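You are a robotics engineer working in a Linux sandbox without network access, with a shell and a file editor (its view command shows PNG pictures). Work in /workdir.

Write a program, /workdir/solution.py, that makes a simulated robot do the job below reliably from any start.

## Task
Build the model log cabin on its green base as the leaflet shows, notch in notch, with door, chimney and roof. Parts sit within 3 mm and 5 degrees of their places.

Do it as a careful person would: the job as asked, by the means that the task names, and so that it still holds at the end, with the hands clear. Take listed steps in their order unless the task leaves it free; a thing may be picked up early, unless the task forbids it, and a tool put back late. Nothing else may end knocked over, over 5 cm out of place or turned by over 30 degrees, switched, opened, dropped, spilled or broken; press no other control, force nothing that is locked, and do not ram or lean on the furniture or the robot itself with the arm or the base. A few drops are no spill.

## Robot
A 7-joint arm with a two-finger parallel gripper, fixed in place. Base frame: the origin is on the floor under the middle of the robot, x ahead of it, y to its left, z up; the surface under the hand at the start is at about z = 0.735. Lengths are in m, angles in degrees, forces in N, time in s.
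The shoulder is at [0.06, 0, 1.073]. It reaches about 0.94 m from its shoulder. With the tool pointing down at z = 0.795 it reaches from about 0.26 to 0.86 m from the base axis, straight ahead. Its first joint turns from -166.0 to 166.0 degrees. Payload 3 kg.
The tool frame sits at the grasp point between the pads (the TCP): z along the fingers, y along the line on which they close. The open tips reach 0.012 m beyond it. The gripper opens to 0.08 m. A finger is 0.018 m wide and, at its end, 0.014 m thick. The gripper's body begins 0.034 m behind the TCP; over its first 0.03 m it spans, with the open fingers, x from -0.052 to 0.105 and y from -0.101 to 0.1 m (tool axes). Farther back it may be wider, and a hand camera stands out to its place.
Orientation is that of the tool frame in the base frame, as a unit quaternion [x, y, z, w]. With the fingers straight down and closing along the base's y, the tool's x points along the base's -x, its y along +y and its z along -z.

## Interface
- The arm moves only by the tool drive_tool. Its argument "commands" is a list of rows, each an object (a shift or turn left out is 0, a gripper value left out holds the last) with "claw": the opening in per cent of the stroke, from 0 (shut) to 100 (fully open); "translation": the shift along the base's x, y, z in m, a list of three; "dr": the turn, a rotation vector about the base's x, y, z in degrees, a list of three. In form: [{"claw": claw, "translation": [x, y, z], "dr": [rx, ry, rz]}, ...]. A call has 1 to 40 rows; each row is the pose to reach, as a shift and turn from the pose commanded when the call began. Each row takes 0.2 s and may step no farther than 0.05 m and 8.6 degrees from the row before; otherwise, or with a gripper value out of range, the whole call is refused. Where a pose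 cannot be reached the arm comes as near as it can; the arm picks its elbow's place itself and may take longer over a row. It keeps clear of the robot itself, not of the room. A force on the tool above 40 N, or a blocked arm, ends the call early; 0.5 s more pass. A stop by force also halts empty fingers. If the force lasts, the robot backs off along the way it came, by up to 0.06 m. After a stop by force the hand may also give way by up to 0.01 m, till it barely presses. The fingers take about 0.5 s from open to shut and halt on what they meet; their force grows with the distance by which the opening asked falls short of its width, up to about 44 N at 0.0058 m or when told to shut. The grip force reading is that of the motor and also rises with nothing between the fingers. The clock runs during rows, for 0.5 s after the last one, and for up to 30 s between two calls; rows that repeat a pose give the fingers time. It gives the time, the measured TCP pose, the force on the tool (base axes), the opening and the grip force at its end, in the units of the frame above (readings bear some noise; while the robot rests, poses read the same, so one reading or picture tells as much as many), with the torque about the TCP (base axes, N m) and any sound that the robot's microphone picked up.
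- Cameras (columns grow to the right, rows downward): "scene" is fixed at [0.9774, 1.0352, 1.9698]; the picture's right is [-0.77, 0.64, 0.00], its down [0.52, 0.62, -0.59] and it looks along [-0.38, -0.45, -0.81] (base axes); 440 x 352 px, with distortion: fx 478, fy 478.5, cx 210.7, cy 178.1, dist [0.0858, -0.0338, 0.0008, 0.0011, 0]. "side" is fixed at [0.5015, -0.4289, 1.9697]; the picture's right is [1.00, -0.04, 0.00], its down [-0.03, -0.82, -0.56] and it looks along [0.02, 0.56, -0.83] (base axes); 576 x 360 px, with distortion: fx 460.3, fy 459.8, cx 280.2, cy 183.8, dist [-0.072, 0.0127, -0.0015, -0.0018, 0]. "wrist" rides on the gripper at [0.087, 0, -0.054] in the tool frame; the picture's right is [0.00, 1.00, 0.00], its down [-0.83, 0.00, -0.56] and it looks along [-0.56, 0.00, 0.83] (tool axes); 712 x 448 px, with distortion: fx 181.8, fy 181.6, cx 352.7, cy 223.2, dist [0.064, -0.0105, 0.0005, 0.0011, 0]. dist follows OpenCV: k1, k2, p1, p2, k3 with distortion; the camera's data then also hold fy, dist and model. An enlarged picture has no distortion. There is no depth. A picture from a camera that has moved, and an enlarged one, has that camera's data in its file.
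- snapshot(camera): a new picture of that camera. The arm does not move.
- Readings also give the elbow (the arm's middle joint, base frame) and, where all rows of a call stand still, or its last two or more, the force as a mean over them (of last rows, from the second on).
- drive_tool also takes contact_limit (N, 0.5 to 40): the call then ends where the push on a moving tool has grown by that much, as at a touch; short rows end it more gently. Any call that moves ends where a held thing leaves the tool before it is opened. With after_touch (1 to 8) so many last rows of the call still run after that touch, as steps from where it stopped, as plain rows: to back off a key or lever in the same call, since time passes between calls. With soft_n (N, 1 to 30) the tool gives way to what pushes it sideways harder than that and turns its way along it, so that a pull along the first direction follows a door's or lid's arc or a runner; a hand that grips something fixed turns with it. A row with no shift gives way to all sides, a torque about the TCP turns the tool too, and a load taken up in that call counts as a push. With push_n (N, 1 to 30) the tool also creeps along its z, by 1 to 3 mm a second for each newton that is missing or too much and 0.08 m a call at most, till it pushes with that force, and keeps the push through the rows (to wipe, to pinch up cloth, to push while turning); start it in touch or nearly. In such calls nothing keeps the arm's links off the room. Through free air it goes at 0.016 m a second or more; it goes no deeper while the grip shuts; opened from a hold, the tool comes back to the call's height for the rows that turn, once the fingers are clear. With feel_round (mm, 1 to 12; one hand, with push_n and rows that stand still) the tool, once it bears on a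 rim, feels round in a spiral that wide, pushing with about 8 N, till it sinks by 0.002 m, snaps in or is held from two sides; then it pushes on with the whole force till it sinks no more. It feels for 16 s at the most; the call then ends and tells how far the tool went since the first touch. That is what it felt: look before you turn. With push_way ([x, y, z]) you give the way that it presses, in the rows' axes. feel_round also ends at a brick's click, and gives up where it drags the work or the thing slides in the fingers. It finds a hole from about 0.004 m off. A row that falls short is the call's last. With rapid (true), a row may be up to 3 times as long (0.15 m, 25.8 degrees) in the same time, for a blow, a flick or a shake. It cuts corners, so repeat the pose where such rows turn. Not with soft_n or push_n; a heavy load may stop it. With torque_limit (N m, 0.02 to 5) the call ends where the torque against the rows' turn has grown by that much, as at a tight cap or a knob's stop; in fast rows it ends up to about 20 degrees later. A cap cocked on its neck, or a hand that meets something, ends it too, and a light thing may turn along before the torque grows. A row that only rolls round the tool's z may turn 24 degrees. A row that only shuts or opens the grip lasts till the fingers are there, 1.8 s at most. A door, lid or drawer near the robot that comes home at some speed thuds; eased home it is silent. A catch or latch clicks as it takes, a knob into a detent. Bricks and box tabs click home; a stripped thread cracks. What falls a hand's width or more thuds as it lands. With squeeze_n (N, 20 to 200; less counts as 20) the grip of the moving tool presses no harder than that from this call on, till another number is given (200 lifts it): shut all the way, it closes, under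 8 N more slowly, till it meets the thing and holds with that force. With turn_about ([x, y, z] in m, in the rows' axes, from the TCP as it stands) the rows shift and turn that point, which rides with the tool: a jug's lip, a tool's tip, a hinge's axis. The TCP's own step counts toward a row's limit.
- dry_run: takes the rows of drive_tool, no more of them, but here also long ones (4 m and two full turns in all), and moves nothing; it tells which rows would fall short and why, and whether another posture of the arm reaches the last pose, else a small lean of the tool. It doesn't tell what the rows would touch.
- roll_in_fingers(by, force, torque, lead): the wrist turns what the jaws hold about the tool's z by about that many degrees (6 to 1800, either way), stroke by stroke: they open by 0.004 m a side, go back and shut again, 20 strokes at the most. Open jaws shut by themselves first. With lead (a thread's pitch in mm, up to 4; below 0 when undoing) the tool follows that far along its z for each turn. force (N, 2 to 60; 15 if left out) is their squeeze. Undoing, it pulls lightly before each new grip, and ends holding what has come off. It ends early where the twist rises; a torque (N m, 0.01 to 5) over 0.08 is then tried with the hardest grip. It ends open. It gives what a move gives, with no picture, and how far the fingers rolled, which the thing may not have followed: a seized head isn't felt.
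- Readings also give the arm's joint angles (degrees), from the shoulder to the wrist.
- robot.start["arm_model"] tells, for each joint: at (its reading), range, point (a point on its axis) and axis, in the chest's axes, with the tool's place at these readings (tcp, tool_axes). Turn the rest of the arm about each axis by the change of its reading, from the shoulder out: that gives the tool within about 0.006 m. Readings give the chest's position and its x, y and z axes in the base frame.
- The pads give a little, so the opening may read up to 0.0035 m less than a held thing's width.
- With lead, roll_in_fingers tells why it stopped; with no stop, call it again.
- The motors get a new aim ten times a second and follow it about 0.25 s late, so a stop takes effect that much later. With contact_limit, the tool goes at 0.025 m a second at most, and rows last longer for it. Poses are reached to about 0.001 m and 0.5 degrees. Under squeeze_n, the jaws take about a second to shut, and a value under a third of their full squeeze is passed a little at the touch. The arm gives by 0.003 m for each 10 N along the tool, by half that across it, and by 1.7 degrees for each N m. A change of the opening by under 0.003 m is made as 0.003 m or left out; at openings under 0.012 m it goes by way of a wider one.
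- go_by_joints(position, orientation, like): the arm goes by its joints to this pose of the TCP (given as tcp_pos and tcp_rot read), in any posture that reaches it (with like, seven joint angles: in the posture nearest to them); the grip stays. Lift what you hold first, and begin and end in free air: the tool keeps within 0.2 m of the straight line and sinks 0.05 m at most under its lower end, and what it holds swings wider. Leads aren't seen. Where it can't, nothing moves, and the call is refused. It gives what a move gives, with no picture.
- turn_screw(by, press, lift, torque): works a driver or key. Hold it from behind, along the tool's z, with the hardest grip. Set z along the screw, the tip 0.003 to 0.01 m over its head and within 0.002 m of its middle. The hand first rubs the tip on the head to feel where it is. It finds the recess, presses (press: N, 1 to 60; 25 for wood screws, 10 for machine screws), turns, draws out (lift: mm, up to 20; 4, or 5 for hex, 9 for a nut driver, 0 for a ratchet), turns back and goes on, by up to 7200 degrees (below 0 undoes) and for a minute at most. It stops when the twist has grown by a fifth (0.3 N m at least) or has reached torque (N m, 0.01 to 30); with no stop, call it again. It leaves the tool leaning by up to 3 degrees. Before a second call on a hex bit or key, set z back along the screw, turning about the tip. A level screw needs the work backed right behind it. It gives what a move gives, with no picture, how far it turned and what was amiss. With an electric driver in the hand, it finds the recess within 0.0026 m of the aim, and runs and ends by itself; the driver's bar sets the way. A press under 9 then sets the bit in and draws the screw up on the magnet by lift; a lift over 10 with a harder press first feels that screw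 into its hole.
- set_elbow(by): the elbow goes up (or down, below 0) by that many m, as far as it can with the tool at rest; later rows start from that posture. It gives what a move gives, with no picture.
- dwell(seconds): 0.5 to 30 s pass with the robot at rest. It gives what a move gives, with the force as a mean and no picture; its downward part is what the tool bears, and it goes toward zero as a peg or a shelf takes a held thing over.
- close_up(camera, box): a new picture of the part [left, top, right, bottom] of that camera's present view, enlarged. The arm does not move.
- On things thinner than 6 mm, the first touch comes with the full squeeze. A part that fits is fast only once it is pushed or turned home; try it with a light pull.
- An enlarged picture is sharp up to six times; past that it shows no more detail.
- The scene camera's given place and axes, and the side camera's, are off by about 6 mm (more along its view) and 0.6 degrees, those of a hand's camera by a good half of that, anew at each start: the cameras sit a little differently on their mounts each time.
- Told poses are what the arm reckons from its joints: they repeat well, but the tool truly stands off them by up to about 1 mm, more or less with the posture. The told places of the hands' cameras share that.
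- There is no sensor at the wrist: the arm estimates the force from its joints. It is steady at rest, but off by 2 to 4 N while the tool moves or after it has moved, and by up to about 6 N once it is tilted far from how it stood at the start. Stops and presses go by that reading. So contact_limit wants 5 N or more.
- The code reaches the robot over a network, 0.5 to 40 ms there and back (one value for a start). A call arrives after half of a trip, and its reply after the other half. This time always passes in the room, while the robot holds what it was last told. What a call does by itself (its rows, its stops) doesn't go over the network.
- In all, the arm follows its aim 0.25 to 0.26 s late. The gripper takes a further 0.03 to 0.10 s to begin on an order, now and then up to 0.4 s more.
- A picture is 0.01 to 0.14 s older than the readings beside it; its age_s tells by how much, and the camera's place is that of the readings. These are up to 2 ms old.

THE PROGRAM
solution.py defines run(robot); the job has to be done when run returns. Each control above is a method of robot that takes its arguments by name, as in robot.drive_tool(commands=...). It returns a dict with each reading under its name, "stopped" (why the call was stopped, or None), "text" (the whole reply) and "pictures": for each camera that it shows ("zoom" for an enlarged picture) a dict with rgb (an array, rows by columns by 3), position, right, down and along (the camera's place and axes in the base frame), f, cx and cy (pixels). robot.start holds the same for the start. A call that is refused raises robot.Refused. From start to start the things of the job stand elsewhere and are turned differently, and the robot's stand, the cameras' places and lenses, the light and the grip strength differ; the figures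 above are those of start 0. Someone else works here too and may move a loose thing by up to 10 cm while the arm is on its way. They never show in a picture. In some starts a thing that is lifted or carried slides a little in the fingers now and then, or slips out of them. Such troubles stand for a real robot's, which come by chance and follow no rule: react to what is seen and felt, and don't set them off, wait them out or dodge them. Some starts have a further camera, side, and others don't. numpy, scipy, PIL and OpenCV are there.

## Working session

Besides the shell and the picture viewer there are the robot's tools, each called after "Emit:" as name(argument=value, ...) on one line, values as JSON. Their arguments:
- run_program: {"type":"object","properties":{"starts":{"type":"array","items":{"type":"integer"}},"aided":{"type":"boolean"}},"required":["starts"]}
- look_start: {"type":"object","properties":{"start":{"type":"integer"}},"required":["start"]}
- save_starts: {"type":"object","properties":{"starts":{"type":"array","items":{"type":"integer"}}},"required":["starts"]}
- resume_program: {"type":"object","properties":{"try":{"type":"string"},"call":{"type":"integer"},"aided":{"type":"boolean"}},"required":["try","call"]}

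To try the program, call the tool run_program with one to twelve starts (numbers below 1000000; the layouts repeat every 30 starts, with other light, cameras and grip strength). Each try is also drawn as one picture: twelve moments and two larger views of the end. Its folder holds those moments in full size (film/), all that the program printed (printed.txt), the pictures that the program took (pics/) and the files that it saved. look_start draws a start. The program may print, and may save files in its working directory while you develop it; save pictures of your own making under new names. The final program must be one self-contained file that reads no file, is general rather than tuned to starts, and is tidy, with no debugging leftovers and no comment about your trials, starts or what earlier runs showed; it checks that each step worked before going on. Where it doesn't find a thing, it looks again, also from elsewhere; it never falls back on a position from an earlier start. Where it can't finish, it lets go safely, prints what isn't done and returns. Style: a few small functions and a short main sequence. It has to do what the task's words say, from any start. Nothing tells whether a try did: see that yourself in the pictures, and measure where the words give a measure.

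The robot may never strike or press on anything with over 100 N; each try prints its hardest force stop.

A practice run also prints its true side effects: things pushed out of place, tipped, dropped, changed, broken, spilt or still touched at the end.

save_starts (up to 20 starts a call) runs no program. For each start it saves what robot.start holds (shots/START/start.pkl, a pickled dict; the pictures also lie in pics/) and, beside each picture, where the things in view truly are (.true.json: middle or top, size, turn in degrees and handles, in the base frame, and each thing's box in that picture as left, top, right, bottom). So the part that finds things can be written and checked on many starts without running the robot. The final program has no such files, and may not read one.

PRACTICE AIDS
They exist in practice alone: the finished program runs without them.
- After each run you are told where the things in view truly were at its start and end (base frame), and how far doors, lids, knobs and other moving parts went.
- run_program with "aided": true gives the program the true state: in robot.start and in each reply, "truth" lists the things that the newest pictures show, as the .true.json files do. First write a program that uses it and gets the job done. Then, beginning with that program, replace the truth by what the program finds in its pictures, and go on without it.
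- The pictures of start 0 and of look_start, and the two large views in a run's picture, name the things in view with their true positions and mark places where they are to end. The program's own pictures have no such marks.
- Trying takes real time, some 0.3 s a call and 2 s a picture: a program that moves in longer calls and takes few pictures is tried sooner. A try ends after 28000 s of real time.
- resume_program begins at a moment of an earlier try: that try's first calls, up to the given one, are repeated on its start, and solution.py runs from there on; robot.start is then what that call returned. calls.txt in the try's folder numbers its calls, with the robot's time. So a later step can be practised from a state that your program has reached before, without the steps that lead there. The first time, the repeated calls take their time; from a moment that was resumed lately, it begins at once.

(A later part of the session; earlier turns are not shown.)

```bash
cd /workdir && cat solution.py && cat devlib.py && cat src/a_geom.py src/c_view.py src/d_kin.py
```

```text
import itertools

import cv2
import numpy as np
from scipy.optimize import least_squares
from scipy.spatial import ConvexHull, cKDTree
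from scipy.spatial.transform import Rotation

MM = 0.001
inv = np.linalg.inv
norm = np.linalg.norm


def pose(at=(0, 0, 0), x=0.0, y=0.0, z=0.0):
    """A 4x4 pose: turned about x, then y, then z (degrees), and put at a point."""
    T = np.eye(4)
    T[:3, :3] = Rotation.from_euler("xyz", [x, y, z], degrees=True).as_matrix()
    T[:3, 3] = at
    return T


def nudge(step):
    """The pose of a small step: a shift and a rotation vector (radians)."""
    T = np.eye(4)
    T[:3, :3] = cv2.Rodrigues(np.asarray(step[3:6], float))[0]
    T[:3, 3] = step[:3]
    return T


def apply(T, points):
    return points @ T[:3, :3].T + T[:3, 3]


def unit(v):
    return v / np.maximum(norm(v, axis=-1, keepdims=True), 1e-12)


def block(x, y, z):
    """The corners of a box given by its spans in mm."""
    return np.array(list(itertools.product(x, y, z))) * MM


def slab(outline, thickness):
    """An outline of (x, z) in mm, drawn out along y."""
    return np.array([(x, y, z) for x, z in outline for y in (-thickness / 2, thickness / 2)]) * MM


def rod(x, radius, z=(-99, 99)):
    """A round piece along x, cut flat to the span z."""
    lo, hi = np.arcsin(np.clip(np.array(z) / radius, -1, 1))
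    angles = np.linspace(lo, hi, 1 + round((hi - lo) / np.pi * 14))
    return np.array([(end, side * radius * np.cos(a), radius * np.sin(a))
                     for end in x for side in (-1, 1) for a in angles]) * MM


class Shape:
    """A union of convex solids, given as lists of corner points for each of its colours."""

    def __init__(self, *paints):
        self.planes, samples = [], []
        for solids in paints:
            hulls = [ConvexHull(corners) for corners in solids]
            planes = [np.unique(h.equations.round(7), axis=0) for h in hulls]
            edges = np.vstack([self.edge_samples(h) for h in hulls])
            point, n1, n2 = edges[:, 0], edges[:, 2], edges[:, 3]
            out, across = unit(n1 + n2), unit(n1 - n2)
            probes = [point + 0.2 * MM * (out * 0.35 + side * across) for side in (-1, 1)]
            samples.append(edges[np.all([self.distance(p, planes) > 0 for p in probes], axis=0)])
            self.planes += planes
        self.point, self.tangent, self.n1, self.n2 = np.vstack(samples).transpose(1, 0, 2)
        self.sharp = np.sum(self.n1 * self.n2, axis=1) < 0.9
        self.corners = np.vstack([corners for solids in paints for corners in solids])
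        self.low, self.high = self.corners.min(0), self.corners.max(0)

    @staticmethod
    def edge_samples(hull):
        """Rows of (point, tangent, the two faces' normals) along the edges of a hull."""
        rows = []
        for i, (triangle, neighbours) in enumerate(zip(hull.simplices, hull.neighbors)):
            for k, j in enumerate(neighbours):
                n1, n2 = hull.equations[[i, j], :3]
                a, b = hull.points[np.delete(triangle, k)]
                if i < j and n1 @ n2 < 0.9999:
                    count = int(norm(b - a) / (2 * MM)) + 1
                    rows += [(a + (b - a) * (s + 0.5) / count, unit(b - a), n1, n2) for s in range(count)]
        return np.array(rows)

    def distance(self, points, planes=None):
        """About how far points (in the shape's frame) lie outside it; below 0 inside."""
        return np.min([(points @ p[:, :3].T + p[:, 3]).max(-1) for p in planes or self.planes], axis=0)

    def hides(self, points, eye):
        """Which points (in the shape's frame) it hides from the eye."""
        hidden = np.zeros(len(points), bool)
        for p in self.planes:
            outside = points @ p[:, :3].T + p[:, 3] + 0.15 * MM
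            slope = (eye - points) @ p[:, :3].T + 1e-12
            cut = -outside / slope
            hidden |= np.where(slope < 0, cut, 0).max(1).clip(0) < np.where(slope > 0, cut, 1).min(1).clip(None, 1)
        return hidden
class Kinematics:
    """The arm's joints as the robot describes them at the start."""

    def __init__(self, start):
        model = start["arm_model"]
        self.zero, self.limits = np.radians(model["at"]), np.radians(model["range"]) + [0.06, -0.06]
        self.points = np.array(model["point"]) + start["chest position"]
        self.axes = unit(np.array(model["axis"]))
        self.tool = pose(np.array(model["tcp"]) + start["chest position"])
        self.tool[:3, :3] = Rotation.from_matrix(np.transpose(model["tool_axes"])).as_matrix()
        self.shoulder = self.points[0]

    def forward(self, joints):
        """The tool's pose, and a point on and the direction of each joint's axis."""
        R, shift, points, axes = np.eye(3), np.zeros(3), [], []
        for point, axis, angle in zip(self.points, self.axes, joints - self.zero):
            points.append(R @ point + shift)
            axes.append(R @ axis)
            R = R @ cv2.Rodrigues(axis * angle)[0]
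            shift = points[-1] - R @ point
        T = pose(shift)
        T[:3, :3] = R
        return T @ self.tool, np.array(points), np.array(axes)

    def solve(self, goal, joints=None):
        """Joint angles with the elbow up that put the tool at a pose, or None."""
        x, y = goal[:2, 3] - self.shoulder[:2]
        heading = np.arctan2(y, x)
        twist = (heading - np.arctan2(-goal[1, 0], -goal[0, 0]) + 3.93) % (2 * np.pi) - 3.93
        rest = np.array([heading, 0.4, 0, 1.9, 0, 0.8, twist])
        joints = rest if joints is None else joints
        for count in range(40):
            T, points, axes = self.forward(joints)
            miss = np.r_[goal[:3, 3] - T[:3, 3], 0.3 * cv2.Rodrigues(goal[:3, :3] @ T[:3, :3].T)[0][:, 0]]
            if norm(miss) < 0.3 * MM and count > 3:
                return joints
            J = np.hstack([np.cross(axes, T[:3, 3] - points), 0.3 * axes]).T
            back = J.T @ inv(J @ J.T + 1e-5 * np.eye(6))
            ease = -joints * [0, 0, 0.5, 0, 0.1, 0, 0] * (count < 12)
            step = back @ (miss - J @ ease) + ease
            joints = np.clip(joints + step / max(1, abs(step).max() / 0.4), *self.limits.T)
            joints[3] = max(joints[3], 0.6)
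        return None
class Arm:
    def __init__(s,robot):
        s.robot=robot; s.r=robot.start; s.w=robot.start['pictures']['wrist']; s.kin=Kinematics(robot.start)
        C=np.eye(4); C[:3]=np.column_stack([s.w[k] for k in ("right", "down", "along", "position")])
        s.cam=inv(s.T)@C; s.cmd=s.T
    @property
    def T(s):
        T=pose(s.r['tcp_pos']); T[:3,:3]=Rotation.from_quat(s.r['tcp_rot']).as_matrix(); return T
    def rep(s,tag,G):
        T=s.T; F=s.kin.forward(np.radians(s.r['joint angles']))[0]
        print(tag,'t',s.r['t'],'err',np.round((T-G)[:3,3]*1e3,1),np.round(Rotation.from_matrix(T[:3,:3]@G[:3,:3].T).as_rotvec(degrees=True),2),'fk',np.round((F-T)[:3,3]*1e3,1),s.r['stopped'],s.r['joint angles'],s.r['contact_force'],s.r['finger_gap'],s.r['grasp_force'])
    def jump(s,G):
        q=s.kin.solve(G)
        if q is None: print('no ik',G[:3,3]); return
        try: s.r=s.robot.go_by_joints(position=G[:3,3].tolist(),orientation=Rotation.from_matrix(G[:3,:3]).as_quat().tolist(),like=np.degrees(q).tolist())
        except s.robot.Refused as e: print('refused',e); return
        s.cmd=G; s.rep('jump '+str(np.degrees(q).round(0)),G)
    def go(s,G,claw=None,step=.04,**kw):
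        d=(G-s.cmd)[:3,3]; w=Rotation.from_matrix(G[:3,:3]@s.cmd[:3,:3].T).as_rotvec(degrees=True)
        n=int(max(norm(d)/step,norm(w)/8))+1
        rows=[{'translation':(d*k/n).tolist(),'dr':(w*k/n).tolist()} for k in list(range(1,n+1))+[n]]
        if claw is not None:
            for r in rows: r['claw']=claw
        s.r=s.robot.drive_tool(commands=rows,**kw); s.cmd=G if not s.r['stopped'] else s.T
        s.rep('go',G); return s.r
    def look(s,c,h,cam='wrist'):
        w=s.robot.start['pictures'][cam]
        C=np.eye(4); C[:3]=np.column_stack([w[k] for k in ("right", "down", "along", "position")])
        if cam=='wrist': C=s.T@s.cam
        q=apply(inv(C),np.array(c)+np.array([[a,b,d] for a in(-1,1) for b in(-1,1) for d in(-1,1)])*h)
        uv=cv2.projectPoints(q,np.zeros(3),np.zeros(3),np.array([[w['f'],0,w['cx']],[0,w['fy'],w['cy']],[0,0,1]]),w['dist'])[0][:,0]
        H,W=w['rgb'].shape[:2]
        box=np.clip(np.r_[uv.min(0),uv.max(0)],0,[W-1,H-1,W-1,H-1])
        try: return s.robot.close_up(camera=cam,box=[int(v) for v in box])['pictures']['zoom']
        except s.robot.Refused as e: print('refused',e)
def tool(at,yaw=0,pitch=0,roll=0): return pose(at,z=yaw)@pose(y=180)@pose(y=pitch)@pose(x=roll)
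def run(robot):
    a=Arm(robot)
    up=lambda G,h: pose((0,0,h))@G
    def grip(c,**kw):
        a.r=robot.drive_tool(commands=[{'claw':c}]*3,**kw); a.rep('grip',a.cmd)
    def pick(G,claw):
        a.jump(up(G,.2)); a.go(up(G,.03),claw); a.go(G,contact_limit=8); grip(0); a.go(up(G,.2))
    def hand(h): a.look(a.T[:3,3],h)
    def show(G):
        a.jump(G); hand([.09,.09,.02]); a.look(apply(G,np.array([0,0,.02])),[.08,.08,.04],'scene')
    def put(G,claw):
        a.jump(up(G,.2)); a.go(up(G,.01)); a.go(up(G,.001),contact_limit=8); grip(claw); a.go(up(G,.2))
    a.jump(tool((.5,.063,.93)))
    for s in(-1,1): a.look(apply(a.T,np.array([0,s*.05,-.005])),[.012,.018,.02])
    a.look(a.T[:3,3]+[0,0,.01],[.012,.07,.02])
    grip(30); a.look(a.T[:3,3]+[0,0,.01],[.012,.04,.02])
    grip(0); a.look(a.T[:3,3]+[0,0,.01],[.012,.03,.02])
    a.jump(tool((.4,.0,.8))); a.go(tool((.4,.0,.762))); 
    for z in (.759,.758,.757,.756,.755,.754,.753): a.go(tool((.4,.0,z)))
    a.go(tool((.4,.0,.95)),100)
    # long log
    G=tool((.358,.305,.758),90); pick(G,50); hand([.095,.095,.015]); a.look(apply(a.T,np.array([.06,0,0])),[.03,.03,.012])
    P=tool((.528-.045,.077,.762+.012+.003),90)@pose((.037,0,0))@pose((0,0,-.003))
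    a.jump(up(P,.1)); robot.close_up(camera='wrist',box=[150,20,560,330]); a.go(up(P,.025)); robot.close_up(camera='wrist',box=[100,20,610,330]); a.go(up(P,.2))
    put(G,50)
    # panel
    G=pose((.426,-.379,.7522),5.15,-5.7,25.12)@pose((0,0,.0135))@pose(y=180); pick(G,40)
    hand([.09,.09,.02])
    show(tool((.42,-.1,1.15),43+90,0,80))
    show(tool((.42,-.1,1.15),43+90,0,-70))
    show(tool((.42,-.1,1.15),43,60,0))
    put(G,40)
    # door
    G=tool((.5805,.457,.795),0); pick(G,70); hand([.03,.03,.06]); show(tool((.42,-.1,1.15),43,60)); show(tool((.42,-.1,1.15),43+180,-60)); put(G,70)
    # gable
    G=tool((.558,-.175,.792),90); pick(G,40); hand([.09,.09,.04]); show(tool((.42,-.1,1.15),43+90,0,-70)); put(G,40)
    # chimney
    G=tool((.604,-.3725,.862),-17); pick(G,80); hand([.03,.03,.1]); show(tool((.42,-.1,1.15),43,60)); put(G,80)
    a.jump(tool((.45,.063,1.05),0,0)); a.jump(tool((.55,-.05,.93),0,10)); a.look((.68,-.07,.78),[.02,.05,.045]);a.look((.68,.03,.78),[.02,.05,.045]); a.look((.68,.12,.78),[.02,.05,.045])
class Arm:
    def __init__(s,robot):
        s.robot=robot; s.r=robot.start; s.w=robot.start['pictures']['wrist']; s.kin=Kinematics(robot.start)
        C=np.eye(4); C[:3]=np.column_stack([s.w[k] for k in ("right", "down", "along", "position")])
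        s.cam=inv(s.T)@C; s.cmd=s.T
    @property
    def T(s):
        T=pose(s.r['tcp_pos']); T[:3,:3]=Rotation.from_quat(s.r['tcp_rot']).as_matrix(); return T
    def rep(s,tag,G):
        T=s.T; F=s.kin.forward(np.radians(s.r['joint angles']))[0]
        print(tag,'t',s.r['t'],'err',np.round((T-G)[:3,3]*1e3,1),np.round(Rotation.from_matrix(T[:3,:3]@G[:3,:3].T).as_rotvec(degrees=True),2),'fk',np.round((F-T)[:3,3]*1e3,1),s.r['stopped'],s.r['joint angles'],s.r['contact_force'],s.r['finger_gap'],s.r['grasp_force'])
    def jump(s,G):
        q=s.kin.solve(G)
        if q is None: print('no ik',G[:3,3]); return
        try: s.r=s.robot.go_by_joints(position=G[:3,3].tolist(),orientation=Rotation.from_matrix(G[:3,:3]).as_quat().tolist(),like=np.degrees(q).tolist())
        except s.robot.Refused as e: print('refused',e); return
        s.cmd=G; s.rep('jump '+str(np.degrees(q).round(0)),G)
    def go(s,G,claw=None,step=.04,**kw):
        d=(G-s.cmd)[:3,3]; w=Rotation.from_matrix(G[:3,:3]@s.cmd[:3,:3].T).as_rotvec(degrees=True)
        n=int(max(norm(d)/step,norm(w)/8))+1
        rows=[{'translation':(d*k/n).tolist(),'dr':(w*k/n).tolist()} for k in list(range(1,n+1))+[n]]
        if claw is not None:
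            for r in rows: r['claw']=claw
        s.r=s.robot.drive_tool(commands=rows,**kw); s.cmd=G if not s.r['stopped'] else s.T
        s.rep('go',G); return s.r
    def look(s,c,h,cam='wrist'):
        w=s.robot.start['pictures'][cam]
        C=np.eye(4); C[:3]=np.column_stack([w[k] for k in ("right", "down", "along", "position")])
        if cam=='wrist': C=s.T@s.cam
        q=apply(inv(C),np.array(c)+np.array([[a,b,d] for a in(-1,1) for b in(-1,1) for d in(-1,1)])*h)
        uv=cv2.projectPoints(q,np.zeros(3),np.zeros(3),np.array([[w['f'],0,w['cx']],[0,w['fy'],w['cy']],[0,0,1]]),w['dist'])[0][:,0]
        H,W=w['rgb'].shape[:2]
        box=np.clip(np.r_[uv.min(0),uv.max(0)],0,[W-1,H-1,W-1,H-1])
        try: return s.robot.close_up(camera=cam,box=[int(v) for v in box])['pictures']['zoom']
        except s.robot.Refused as e: print('refused',e)
def tool(at,yaw=0,pitch=0,roll=0): return pose(at,z=yaw)@pose(y=180)@pose(y=pitch)@pose(x=roll)
import itertools

import cv2
import numpy as np
from scipy.optimize import least_squares
from scipy.spatial import ConvexHull, cKDTree
from scipy.spatial.transform import Rotation

MM = 0.001
inv = np.linalg.inv
norm = np.linalg.norm


def pose(at=(0, 0, 0), x=0.0, y=0.0, z=0.0):
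    """A 4x4 pose: turned about x, then y, then z (degrees), and put at a point."""
    T = np.eye(4)
    T[:3, :3] = Rotation.from_euler("xyz", [x, y, z], degrees=True).as_matrix()
    T[:3, 3] = at
    return T


def nudge(step):
    """The pose of a small step: a shift and a rotation vector (radians)."""
    T = np.eye(4)
    T[:3, :3] = cv2.Rodrigues(np.asarray(step[3:6], float))[0]
    T[:3, 3] = step[:3]
    return T


def apply(T, points):
    return points @ T[:3, :3].T + T[:3, 3]


def unit(v):
    return v / np.maximum(norm(v, axis=-1, keepdims=True), 1e-12)


def block(x, y, z):
    """The corners of a box given by its spans in mm."""
    return np.array(list(itertools.product(x, y, z))) * MM


def slab(outline, thickness):
    """An outline of (x, z) in mm, drawn out along y."""
    return np.array([(x, y, z) for x, z in outline for y in (-thickness / 2, thickness / 2)]) * MM


def rod(x, radius, z=(-99, 99)):
    """A round piece along x, cut flat to the span z."""
    lo, hi = np.arcsin(np.clip(np.array(z) / radius, -1, 1))
    angles = np.linspace(lo, hi, 1 + round((hi - lo) / np.pi * 14))
    return np.array([(end, side * radius * np.cos(a), radius * np.sin(a))
                     for end in x for side in (-1, 1) for a in angles]) * MM


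class Shape:
    """A union of convex solids, given as lists of corner points for each of its colours."""

    def __init__(self, *paints):
        self.planes, samples = [], []
        for solids in paints:
            hulls = [ConvexHull(corners) for corners in solids]
            planes = [np.unique(h.equations.round(7), axis=0) for h in hulls]
            edges = np.vstack([self.edge_samples(h) for h in hulls])
            point, n1, n2 = edges[:, 0], edges[:, 2], edges[:, 3]
            out, across = unit(n1 + n2), unit(n1 - n2)
            probes = [point + 0.2 * MM * (out * 0.35 + side * across) for side in (-1, 1)]
            samples.append(edges[np.all([self.distance(p, planes) > 0 for p in probes], axis=0)])
            self.planes += planes
        self.point, self.tangent, self.n1, self.n2 = np.vstack(samples).transpose(1, 0, 2)
        self.sharp = np.sum(self.n1 * self.n2, axis=1) < 0.9
        self.corners = np.vstack([corners for solids in paints for corners in solids])
        self.low, self.high = self.corners.min(0), self.corners.max(0)

    @staticmethod
    def edge_samples(hull):
        """Rows of (point, tangent, the two faces' normals) along the edges of a hull."""
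        rows = []
        for i, (triangle, neighbours) in enumerate(zip(hull.simplices, hull.neighbors)):
            for k, j in enumerate(neighbours):
                n1, n2 = hull.equations[[i, j], :3]
                a, b = hull.points[np.delete(triangle, k)]
                if i < j and n1 @ n2 < 0.9999:
                    count = int(norm(b - a) / (2 * MM)) + 1
                    rows += [(a + (b - a) * (s + 0.5) / count, unit(b - a), n1, n2) for s in range(count)]
        return np.array(rows)

    def distance(self, points, planes=None):
        """About how far points (in the shape's frame) lie outside it; below 0 inside."""
        return np.min([(points @ p[:, :3].T + p[:, 3]).max(-1) for p in planes or self.planes], axis=0)

    def hides(self, points, eye):
        """Which points (in the shape's frame) it hides from the eye."""
        hidden = np.zeros(len(points), bool)
        for p in self.planes:
            outside = points @ p[:, :3].T + p[:, 3] + 0.15 * MM
            slope = (eye - points) @ p[:, :3].T + 1e-12
            cut = -outside / slope
            hidden |= np.where(slope < 0, cut, 0).max(1).clip(0) < np.where(slope > 0, cut, 1).min(1).clip(None, 1)
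        return hidden
class View:
    """An enlarged (so undistorted) picture, with its camera's pose and the things that hide others in it."""

    def __init__(self, picture, mount=np.eye(4), screens=()):
        self.rgb, self.f = picture["rgb"], picture["f"]
        self.centre = np.array([picture["cx"], picture["cy"]])
        self.told = np.eye(4)
        self.told[:3] = np.column_stack([picture[k] for k in ("right", "down", "along", "position")])
        self.T, self.screens = self.told @ mount, list(screens)
        lab = cv2.cvtColor(cv2.GaussianBlur(self.rgb.astype(np.float32) / 255, (0, 0), 0.9), cv2.COLOR_RGB2Lab)
        gx, gy = (cv2.Scharr(lab, cv2.CV_32F, dx, 1 - dx) / 32 for dx in (1, 0))
        self.tensor = np.dstack([(gx * gx - gy * gy).sum(2), 2 * (gx * gy).sum(2)])

    def project(self, points):
        """Pixels and depths of points."""
        local = (points - self.T[:3, 3]) @ self.T[:3, :3]
        depth = np.maximum(local[..., 2:], 1e-3)
        return self.centre + self.f * local[..., :2] / depth, depth[..., 0]

    def holds(self, pixels, margin=3):
        return np.all((pixels > margin) & (pixels < np.array(self.rgb.shape[1::-1]) - 1 - margin), axis=-1)

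    def visible_edges(self, shape, T, others=()):
        """Indices of the shape's edge samples that this view would show if it stood at T."""
        eye = apply(inv(T), self.T[:3, 3])
        facing1, facing2 = (np.sum(n * (eye - shape.point), axis=1) > 0 for n in (shape.n1, shape.n2))
        index = np.flatnonzero((facing1 ^ facing2) | (facing1 & shape.sharp))
        index = index[self.holds(self.project(apply(T, shape.point[index]))[0])]
        for screen, at in [(shape, T), *self.screens, *others]:
            back = inv(at)
            index = index[~screen.hides(apply(back @ T, shape.point[index]), apply(back, self.T[:3, 3]))]
        return index

    def edges_near(self, points, tangents, reach):
        """Searches across model edges. Gives each one's direction of search in space, and the
        offsets (m) and strengths (0 to 1) of the picture's edges that run alike."""
        pixels, depth = self.project(points)
        along = unit(self.project(points + MM * tangents)[0] - pixels)
        normal = np.column_stack([-along[:, 1], along[:, 0]])
        n = int(min(reach * self.f / np.median(depth), 60)) + 4
        steps = np.arange(-n, n + 1)
        at = (pixels[:, None] + steps[:, None] * normal[:, None]).astype(np.float32)
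        found = cv2.remap(self.tensor, at[..., 0], at[..., 1], cv2.INTER_CUBIC)
        nx, ny = normal.T[..., None]
        energy = found[..., 0] * (nx * nx - ny * ny) + found[..., 1] * 2 * nx * ny
        profile = np.sqrt(np.maximum(3 * energy - 2 * norm(found, axis=2), 0))
        before, peak, after = profile[:, :-2], profile[:, 1:-1], profile[:, 2:]
        strength = np.where((peak > before) & (peak >= after), peak ** 2 / (peak ** 2 + EDGE ** 2), 0)
        offset = steps[1:-1] + np.clip((after - before) / np.maximum(2 * (2 * peak - before - after), 1e-6), -1, 1)
        best = np.argsort(-strength, axis=1)[:, :6]
        slant = -np.sum(normal * (pixels - self.centre), axis=1) / self.f
        across = np.column_stack([normal, slant]) @ self.T[:3, :3].T
        size = norm(across, axis=1, keepdims=True)
        offset = np.take_along_axis(offset, best, 1) * depth[:, None] / self.f / size
        return across / size, offset, np.take_along_axis(strength, best, 1)


EDGE = 1.5


def match(shape, T, views, reach, others=()):
    """For all edge samples seen in the views: points, search directions, offsets and strengths."""
    rows = []
    for view in views:
        index = view.visible_edges(shape, T, others)
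        if len(index):
            points = apply(T, shape.point[index])
            rows.append((points, *view.edges_near(points, shape.tangent[index] @ T[:3, :3].T, reach)))
    return [np.vstack(column) for column in zip(*rows)]


def assign(offset, strength, moved, blur):
    """Each sample's miss against the picture's edges nearest to it, and how far to trust that."""
    miss = offset - moved[:, None]
    weight = strength * np.exp(-0.5 * (miss / blur) ** 2)
    total = weight.sum(1)
    return (weight * miss).sum(1) / (total + 1e-9), total / (total + 0.15), weight.max(1)


def fit(shape, T, views, doubt=4 * MM, others=(), slack=(0.02, 0.02, 0.02, 0.5, 0.5, 0.5)):
    """Moves a shape from about T till its edges lie on those of the pictures. slack: how freely it may
    shift and turn along its own axes. Gives the pose and each visible sample's support (0 to 1)."""
    stiff, total = np.diag((0.5 * MM / np.array(slack)) ** 2), np.zeros(6)
    support = np.zeros(0)
    for blur in np.geomspace(doubt, 0.25 * MM, 2 + int(np.log2(doubt / (0.25 * MM)))):
        found = match(shape, T, views, 2.5 * blur, others)
        if not found:
            break
        points, across, offset, strength = found
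        across = across @ T[:3, :3]
        jacobian = np.hstack([across, np.cross(apply(inv(T), points), across)])
        step = np.zeros(6)
        for _ in range(8):
            miss, trust, support = assign(offset, strength, jacobian @ step, blur)
            weighted = jacobian.T * trust
            hold = stiff * (blur / (0.25 * MM)) ** 2
            step += np.linalg.solve(weighted @ jacobian + hold, weighted @ miss - hold @ (total + step))
        T, total = T @ nudge(step), total + step
    return T, support
class Kinematics:
    """The arm's joints as the robot describes them at the start."""

    def __init__(self, start):
        model = start["arm_model"]
        self.zero, self.limits = np.radians(model["at"]), np.radians(model["range"]) + [0.06, -0.06]
        self.points = np.array(model["point"]) + start["chest position"]
        self.axes = unit(np.array(model["axis"]))
        self.tool = pose(np.array(model["tcp"]) + start["chest position"])
        self.tool[:3, :3] = Rotation.from_matrix(np.transpose(model["tool_axes"])).as_matrix()
        self.shoulder = self.points[0]

    def forward(self, joints):
        """The tool's pose, and a point on and the direction of each joint's axis."""
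        R, shift, points, axes = np.eye(3), np.zeros(3), [], []
        for point, axis, angle in zip(self.points, self.axes, joints - self.zero):
            points.append(R @ point + shift)
            axes.append(R @ axis)
            R = R @ cv2.Rodrigues(axis * angle)[0]
            shift = points[-1] - R @ point
        T = pose(shift)
        T[:3, :3] = R
        return T @ self.tool, np.array(points), np.array(axes)

    def solve(self, goal, joints=None):
        """Joint angles with the elbow up that put the tool at a pose, or None."""
        x, y = goal[:2, 3] - self.shoulder[:2]
        heading = np.arctan2(y, x)
        twist = (heading - np.arctan2(-goal[1, 0], -goal[0, 0]) + 3.93) % (2 * np.pi) - 3.93
        rest = np.array([heading, 0.4, 0, 1.9, 0, 0.8, twist])
        joints = rest if joints is None else joints
        for count in range(40):
            T, points, axes = self.forward(joints)
            miss = np.r_[goal[:3, 3] - T[:3, 3], 0.3 * cv2.Rodrigues(goal[:3, :3] @ T[:3, :3].T)[0][:, 0]]
            if norm(miss) < 0.3 * MM and count > 3:
                return joints
            J = np.hstack([np.cross(axes, T[:3, 3] - points), 0.3 * axes]).T
            back = J.T @ inv(J @ J.T + 1e-5 * np.eye(6))
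            ease = -joints * [0, 0, 0.5, 0, 0.1, 0, 0] * (count < 12)
            step = back @ (miss - J @ ease) + ease
            joints = np.clip(joints + step / max(1, abs(step).max() / 0.4), *self.limits.T)
            joints[3] = max(joints[3], 0.6)
        return None
```

```bash
cd /workdir && cat mont.py dv.py dims.py t2.py t3.py truthlib.py; P=runs/009_start3/pics; python3 mont.py tmp/m1.png 2 1 $P/002_zoom.png $P/003_zoom.png $P/004_zoom.png $P/006_zoom.png $P/008_zoom.png $P/028_zoom.png; python3 mont.py tmp/m2.png 2 1 $P/029_zoom.png $P/031_zoom.png $P/033_zoom.png $P/049_zoom.png $P/050_zoom.png $P/051_zoom.png;  python3 mont.py tmp/m3.png 2 1 $P/053_zoom.png $P/054_zoom.png $P/057_zoom.png $P/058_zoom.png $P/072_zoom.png $P/074_zoom.png
```

```text
import sys,cv2,numpy as np
def mont(files,out,cols=3,scale=1.0):
    ims=[cv2.imread(f) if isinstance(f,str) else f for f in files]
    ims=[cv2.resize(i,None,fx=scale,fy=scale,interpolation=cv2.INTER_CUBIC if scale>1 else cv2.INTER_AREA) for i in ims]
    h=max(i.shape[0] for i in ims); w=max(i.shape[1] for i in ims)
    rows=(len(ims)+cols-1)//cols
    M=np.zeros((rows*h,cols*w,3),np.uint8)
    for k,i in enumerate(ims):
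        M[k//cols*h:k//cols*h+i.shape[0],k%cols*w:k%cols*w+i.shape[1]]=i
        if isinstance(files[k],str): cv2.putText(M,files[k].split('/')[-1][:-4],(k%cols*w+3,k//cols*h+14),0,0.5,(255,255,0),1)
    cv2.imwrite(out,M)
if __name__=='__main__':
    mont(sys.argv[4:],sys.argv[1],int(sys.argv[2]),float(sys.argv[3]))
import json,glob,cv2,numpy as np
def load(f):
    d=json.load(open(f[:-4]+'.json'))
    d={k:(np.array(v,float) if isinstance(v,list) else v) for k,v in d.items()}
    d['rgb']=cv2.imread(f)[:,:,::-1].copy(); d['file']=f
    return d
def pics(run,kind='zoom'): return [load(f) for f in sorted(glob.glob(f'runs/{run}*/pics/*{kind}.png'))]
def proj(p,X):
    q=(X-p['position'])@np.array([p['right'],p['down'],p['along']]).T
    xy=q[...,:2]/q[...,2:]
    if 'dist' in p:
        k1,k2,p1,p2,_=p['dist']; x,y=xy[...,0],xy[...,1]; r=x*x+y*y; k=1+k1*r+k2*r*r
        xy=np.stack([x*k+2*p1*x*y+p2*(r+2*x*x),y*k+p1*(r+2*y*y)+2*p2*x*y],-1)
    return xy*[p['f'],p.get('fy',p['f'])]+[p['cx'],p['cy']]
def ortho(p,o,u,v,su,sv,res=.00025,grid=.01):
    a=np.arange(-su,su,res); b=np.arange(sv,-sv,-res)
    X=np.array(o)+a[None,:,None]*np.array(u)+b[:,None,None]*np.array(v)
    uv=proj(p,X).astype(np.float32)
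    im=cv2.remap(p['rgb'][:,:,::-1],uv[...,0],uv[...,1],cv2.INTER_CUBIC)
    if grid:
        o=im.copy()
        for k in range(-int(su/grid),int(su/grid)+1):
            x=int(round((k*grid+su)/res)); cv2.line(o,(x,0),(x,im.shape[0]),(255,255,0),1); cv2.putText(im,str(round(k*grid*1e3)),(x+1,10),0,.3,(255,255,255))
        for k in range(-int(sv/grid),int(sv/grid)+1):
            y=int(round((sv-k*grid)/res)); cv2.line(o,(0,y),(im.shape[1],y),(255,255,0),1); cv2.putText(im,str(round(k*grid*1e3)),(0,y-1),0,.3,(255,255,255))
        im=cv2.addWeighted(im,.75,o,.25,0)
    return im
exec(open('src/a_geom.py').read()); exec(open('src/c_view.py').read())
from dv import *; from mont import mont
def notched(half,r,at,w,z):
    cuts=[-half,-at-w/2,-at+w/2,at-w/2,at+w/2,half]
    return [rod(cuts[i:i+2],r,z if i%2 else (-99,99)) for i in range(5)]
def frame(cx,cy,ix,iy,w,h):
    return [block((cx+s*ix,cx+s*(ix+w)),(cy-iy-w,cy+iy+w),(0,h)) for s in(-1,1)]+[block((cx-ix-w,cx+ix+w),(cy+s*iy,cy+s*(iy+w)),(0,h)) for s in(-1,1)]
def base(d):
    c=d['ch']; x0,x1,y=d['x0'],d['x1'],d['y']
    plate=np.vstack([block((x0,x1),(-y,y),(-18,-c)),block((x0+c,x1-c),(c-y,y-c),(0,))])
    cuts=[-d['half'],-d['at']-d['w']/2,-d['at']+d['w']/2,d['at']-d['w']/2,d['at']+d['w']/2,d['half']]
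    sills=[apply(pose((s*d['sx']*MM,0,0),z=90),rod(cuts[i:i+2],d['r'],(0,d['fl'] if i%2 else 99))) for s in(-1,1) for i in range(5)]
    return Shape([plate],sills,frame(0,d['dy'],d['dix'],d['diy'],d['dw'],d['dh'])+frame(d['cx'],0,d['cix'],d['ciy'],d['cw'],d['chh']))
BASE=dict(ch=2,x0=-105,x1=132,y=92,half=75,at=45,w=24.5,sx=60,r=11.5,fl=5.75,dy=-66,dix=21,diy=5,dw=4,dh=10,cx=104,cix=16,ciy=19,cw=4,chh=10)
def draw(v,shape,T,others=(),s=1):
    im=cv2.resize(v.rgb[:,:,::-1],None,fx=s,fy=s,interpolation=cv2.INTER_CUBIC)
    i=v.visible_edges(shape,T,others)
    for p in v.project(apply(T,shape.point[i]))[0]: cv2.circle(im,tuple(np.round(((p+.5)*s-.5)*8).astype(int)),6,(255,255,0),-1,cv2.LINE_AA,3)
    return im
def refine(make,d,groups,free,mount=None,blurs=(1.5,1,.6,.4,.3,.25)):
    """groups: list of [T,views,others]; mount: 6-vector or None (fixed)"""
    for blur in blurs:
        blur*=MM
        sh=make(d); alt=[]
        for k in free: alt.append(make({**d,k:d[k]+.1}))
        J=[];O=[];S=[]
        for g,(T,views,oth) in enumerate(groups):
            for v in views:
                i=v.visible_edges(sh,T,oth)
                if not len(i): continue
                P=apply(T,sh.point[i]); ac,off,st=v.edges_near(P,sh.tangent[i]@T[:3,:3].T,2.5*blur)
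                al=ac@T[:3,:3]; j=np.zeros((len(i),6*len(groups)+len(free)+6))
                j[:,6*g:6*g+6]=np.hstack([al,np.cross(sh.point[i],al)])
                for m,a in enumerate(alt):
                    key=lambda s,i:np.hstack([s.point[i],np.abs(s.tangent[i])*.004,(s.n1[i]+s.n2[i])*.004])
                    _,n=cKDTree(key(a,slice(None))).query(key(sh,i))
                    dd=a.point[n]-sh.point[i]; dd-=a.tangent[n]*np.sum(dd*a.tangent[n],1,keepdims=True)
                    dd[norm(dd,axis=1)>.3*MM]=0
                    j[:,6*len(groups)+m]=np.sum(dd*al,1)/(.1*MM)
                if mount is not None:
                    acam=ac@v.T[:3,:3]; j[:,-6:]=-np.hstack([acam,np.cross(apply(inv(v.T),P),acam)])
                J.append(j);O.append(off);S.append(st)
        J=np.vstack(J);O=np.vstack(O);S=np.vstack(S); x=np.zeros(J.shape[1])
        reg=np.r_[np.tile([1e-3]*3+[1e-7]*3,len(groups)),[.3]*len(free),[1e-3]*3+[1e-7]*3]
        for _ in range(12):
            m,t,sup=assign(O,S,J@x,blur); W=J.T*t
            x+=np.linalg.solve(W@J+np.diag(reg),W@m-reg*x)
        for g in range(len(groups)): groups[g][0]=groups[g][0]@nudge(x[6*g:6*g+6])
        for m,k in enumerate(free): d[k]=round(d[k]+x[6*len(groups)+m]/MM,3)
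        if mount is not None:
            mount[:]=mount@nudge(x[-6:])
            for _,views,_ in groups:
                for v in views: v.T=v.told@mount
    print('support',sup.mean().round(3),{k:round(float(d[k]),2) for k in free})
    return make(d)
def show(T): return np.r_[T[:3,3]*1e3,Rotation.from_matrix(T[:3,:3]).as_euler('xyz',degrees=True)].round(2)
np.set_printoptions(suppress=True,linewidth=200)
exec(open('dims.py').read())
def tool(at,yaw=0,pitch=0,roll=0): return pose(at,z=yaw)@pose(y=180)@pose(y=pitch)@pose(x=roll)
P=pics('008')
V=[View(p) for p in P[:17]]
BASE.update({'ch': 2.5, 'x0': -104.5, 'x1': 132.5, 'y': 92, 'half': 75.0, 'at': 45, 'w': 25, 'sx': 60., 'r': 11.5, 'fl': 5.75, 'dy': -67.02, 'dix': 20.43, 'diy': 4.4, 'dw': 4.44, 'dh': 9.39, 'cx': 106.98, 'cix': 15.53, 'ciy': 18.59, 'cw': 4.21, 'chh': 11.6})
def frame(cx,cy,ix,iy,w,h,c=2):
    wall=lambda i,l: np.array([(x,y,z) for x,z in [(i,0),(i+w,0),(i+w,h),(i+c,h),(i,h-c)] for y in(-l-w,l+w)])*MM
    return [apply(pose((cx*MM,cy*MM,0),z=a),wall(*((ix,iy) if a%180==0 else (iy,ix)))) for a in (0,90,180,270)]
def base(d):
    c=d['ch']; x0,x1,y=d['x0'],d['x1'],d['y']
    plate=np.vstack([block((x0,x1),(-y,y),(-18,-d['cz'])),block((x0+c,x1-c),(c-y,y-c),(0,))])
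    cuts=[-d['half'],-d['at']-d['w']/2,-d['at']+d['w']/2,d['at']-d['w']/2,d['at']+d['w']/2,d['half']]
    sills=[apply(pose((s*d['sx']*MM,0,0),z=90),rod(cuts[i:i+2],d['r'],(0,d['fl'] if i%2 else 99))) for s in(-1,1) for i in range(5)]
    return Shape([plate],sills,frame(0,d['dy'],d['dix'],d['diy'],d['dw'],d['dh'],d['c'])+frame(d['cx'],0,d['cix'],d['ciy'],d['cw'],d['chh'],d['c']))
BASE.update(cz=2.5,c=1.5,dh=10,chh=12)
T0=pose((.528,.063+.014,.762),z=-90)
mount=np.eye(4); G=[[T0,V,()]]
refine(base,BASE,G,[],mount,blurs=(4,4,3,2,1,.6))
print(show(mount),show(G[0][0]))
for _ in range(2): sh=refine(base,BASE,G,list(BASE),mount,blurs=(.6,.4,.3,.25,.25))
print(show(mount),show(G[0][0])); np.save('tmp/mount3.npy',mount)
for v in V[:10]:
    T,s=fit(sh,G[0][0],[v],2*MM); print(show(T),s.mean().round(2),len(s))
G2=[[G[0][0].copy(),[v],()] for v in V]
for _ in range(2): sh=refine(base,BASE,G2,[k for k in BASE if k not in('sx','at')],None,blurs=(.4,.3,.25,.2))
mont([draw(V[i],sh,G2[i][0],s=1.2) for i in (3,10,11,12)],'tmp/m.png',2)
az,el=43.152,42.852; Pt=np.array([.42,-.05,1.0])
T=tool(Pt,az-90,0,el)
a=ortho(P[22],apply(T,np.array([0,0,-.04])),T[:3,0],-T[:3,2],.11,.06,.0003)
T=tool((.45,.063,1.05),0,20); p=dict(P[17]); C=V[0].told*0+np.eye(4); C[:3]=np.column_stack([p[k] for k in ("right", "down", "along", "position")]); C=C@mount
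p.update(right=C[:3,0],down=C[:3,1],along=C[:3,2],position=C[:3,3]); print(show(inv(T)@C))
b=ortho(p,apply(T,np.array([.009,0,-.01])),T[:3,1],-T[:3,2],.075,.04,.0002)
cv2.imwrite('tmp/m2.png',np.hstack([a[:400],b[:400]]))
exec(open('dims.py').read())
import pickle
mount=np.load('tmp/mount3.npy')
V=[View(p,mount) for p in pics('007')]
def log(d): return Shape(notched(d['half'],d['r'],d['at'],d['w'],(-d['lo'],d['hi'])))
ims=[]
def run(make,d,groups,free=None,k=0,blurs=(.8,.5,.3,.25)):
    sh=make(d)
    for g in groups: g[0]=fit(sh,g[0],g[1],5*MM)[0]
    for _ in range(2): sh=refine(make,d,groups,free or list(d),None,blurs=blurs)
    for g in groups: print('   ',show(g[0]))
    for j in k if isinstance(k,tuple) else (k,): ims.append(draw(groups[0][1][j],sh,groups[0][0],s=.9))
run(log,dict(half=90,r=11.5,at=60,w=25,lo=5.75,hi=5.75),[[pose((x,.305,.7555),z=90),V[5:7],()] for x in(.358,.408)],['half','r','at','w','hi'])
run(log,dict(half=75,r=11.5,at=45,w=25,lo=5.75,hi=5.75),[[pose((x,-.175,.7555),z=90),V[10:12],()] for x in(.358,.408)],['half','r','at','w','hi'])
run(log,dict(half=85,r=7.5,at=60,w=15.5,lo=3.75,hi=3.75),[[pose((.345,.097,.7515),z=41),V[7:10],()]],['half','r','at','w','hi'],k=1)
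def gable(d):
    h,t=d['half'],d['t']
    body=[slab([(s*x,z) for x,z in o],t) for s in(-1,1) for o in ([(d['nw'],5),(d['fx'],5),(d['fx'],d['fz']),(d['nw'],d['pk'])],[(d['fx'],5),(h,5),(h,d['lz']),(d['lx'],d['lz']),(d['fx'],d['fz'])])]+[slab([(-d['nw'],5),(d['nw'],5),(d['nw'],d['nz']),(-d['nw'],d['nz'])],t)]
    return Shape(notched(h,d['r'],45,25,(-5.75,99)),body,[block((-d['ww'],d['ww']),(-t/2-.3,t/2+.3),(d['w0'],d['w1']))])
run(gable,dict(half=81,r=11.5,t=14,nw=8.25,nz=42,pk=50,fx=73,fz=14,lx=76,lz=19,ww=8.7,w0=18,w1=35),[[pose((.558,-.175,.7555),z=90),V[12:16],()]],k=(0,3))
def door(d): return Shape([block((-d['w'],d['w']),(-d['t'],d['t']),(-d['h'],0))],[block((-d['ww'],d['ww']),(-d['t']-.3,-d['t']),(-d['w0'],-d['w1']))])
def tri(obs):
    A=np.zeros((3,3));b=np.zeros(3)
    for v,(x,y) in obs:
        r=unit(v.T[:3,:3]@np.r_[(np.array([x,y])-v.centre)/v.f,1]); M=np.eye(3)-np.outer(r,r); A+=M; b+=M@v.T[:3,3]
    return np.linalg.solve(A,b)
c=lambda x,y:((x%641)/.9,(y%404)/.9)
top=tri([(V[0],c(344,246)),(V[1],c(989,283)),(V[2],c(1570,222))]); print('door top',top)
run(door,dict(w=20,t=4,h=60,ww=10,w0=8,w1=24),[[pose(top,z=-90),V[0:4],[(Shape([block((-25,25),(-9,9),(0,11))]),pose((*top[:2],.744),z=-90))]]],['w','t','ww','w0','w1'],k=(0,2))
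top=tri([(V[16],c(889,689)),(V[17],c(1572,733)),(V[18],c(209,1011)),(V[19],c(977,1041))]); print('chimney top',top)
def chim(d): return Shape([block((-d['x'],d['x']),(-d['y'],d['y']),(-d['h'],-d['c'])),block((-d['cx'],d['cx']),(-d['cy'],d['cy']),(-d['c'],0))],[block((-d['fx'],d['fx']),(-d['fy'],d['fy']),(-1,.2))])
run(chim,dict(x=15,y=18,h=(top[2]-.743)*1e3,c=6,cx=17,cy=20,fx=9,fy=12),[[pose(top,z=-15),V[16:20],()]],k=(0,3))
def panel(d):
    b=d['b']; c=d['c']
    return Shape([block((-d['x'],d['x']),(-d['y'],d['y']),(-d['t'],0))],[np.vstack([block((-d['l'],d['l']),(d['o']-b,d['o']+b),(0,d['h']-c)),block((c-d['l'],d['l']-c),(d['o']+c-b,d['o']+b-c),(d['h'],))])])
run(panel,dict(x=82.5,y=35,t=4,l=70,b=6,h=20,c=2,o=0),[[pose((.426,-.379,.753),z=25)@pose(y=-3,x=7)@pose((0,0,-.008)),V[20:23],()]],k=(0,1,2),blurs=(2,1,.5,.3))
mont(ims,'tmp/m.png',3)
import json,glob,numpy as np
def truth(s):
    out={}
    for c in ['scene','side','wrist']:
        for t in json.load(open(f'shots/{s}/pics/000_{c}.true.json'))['things']:
            out[(t['name'],tuple(t.get('centre',t.get('top',[0]))))]=t
    return list(out.values())
```

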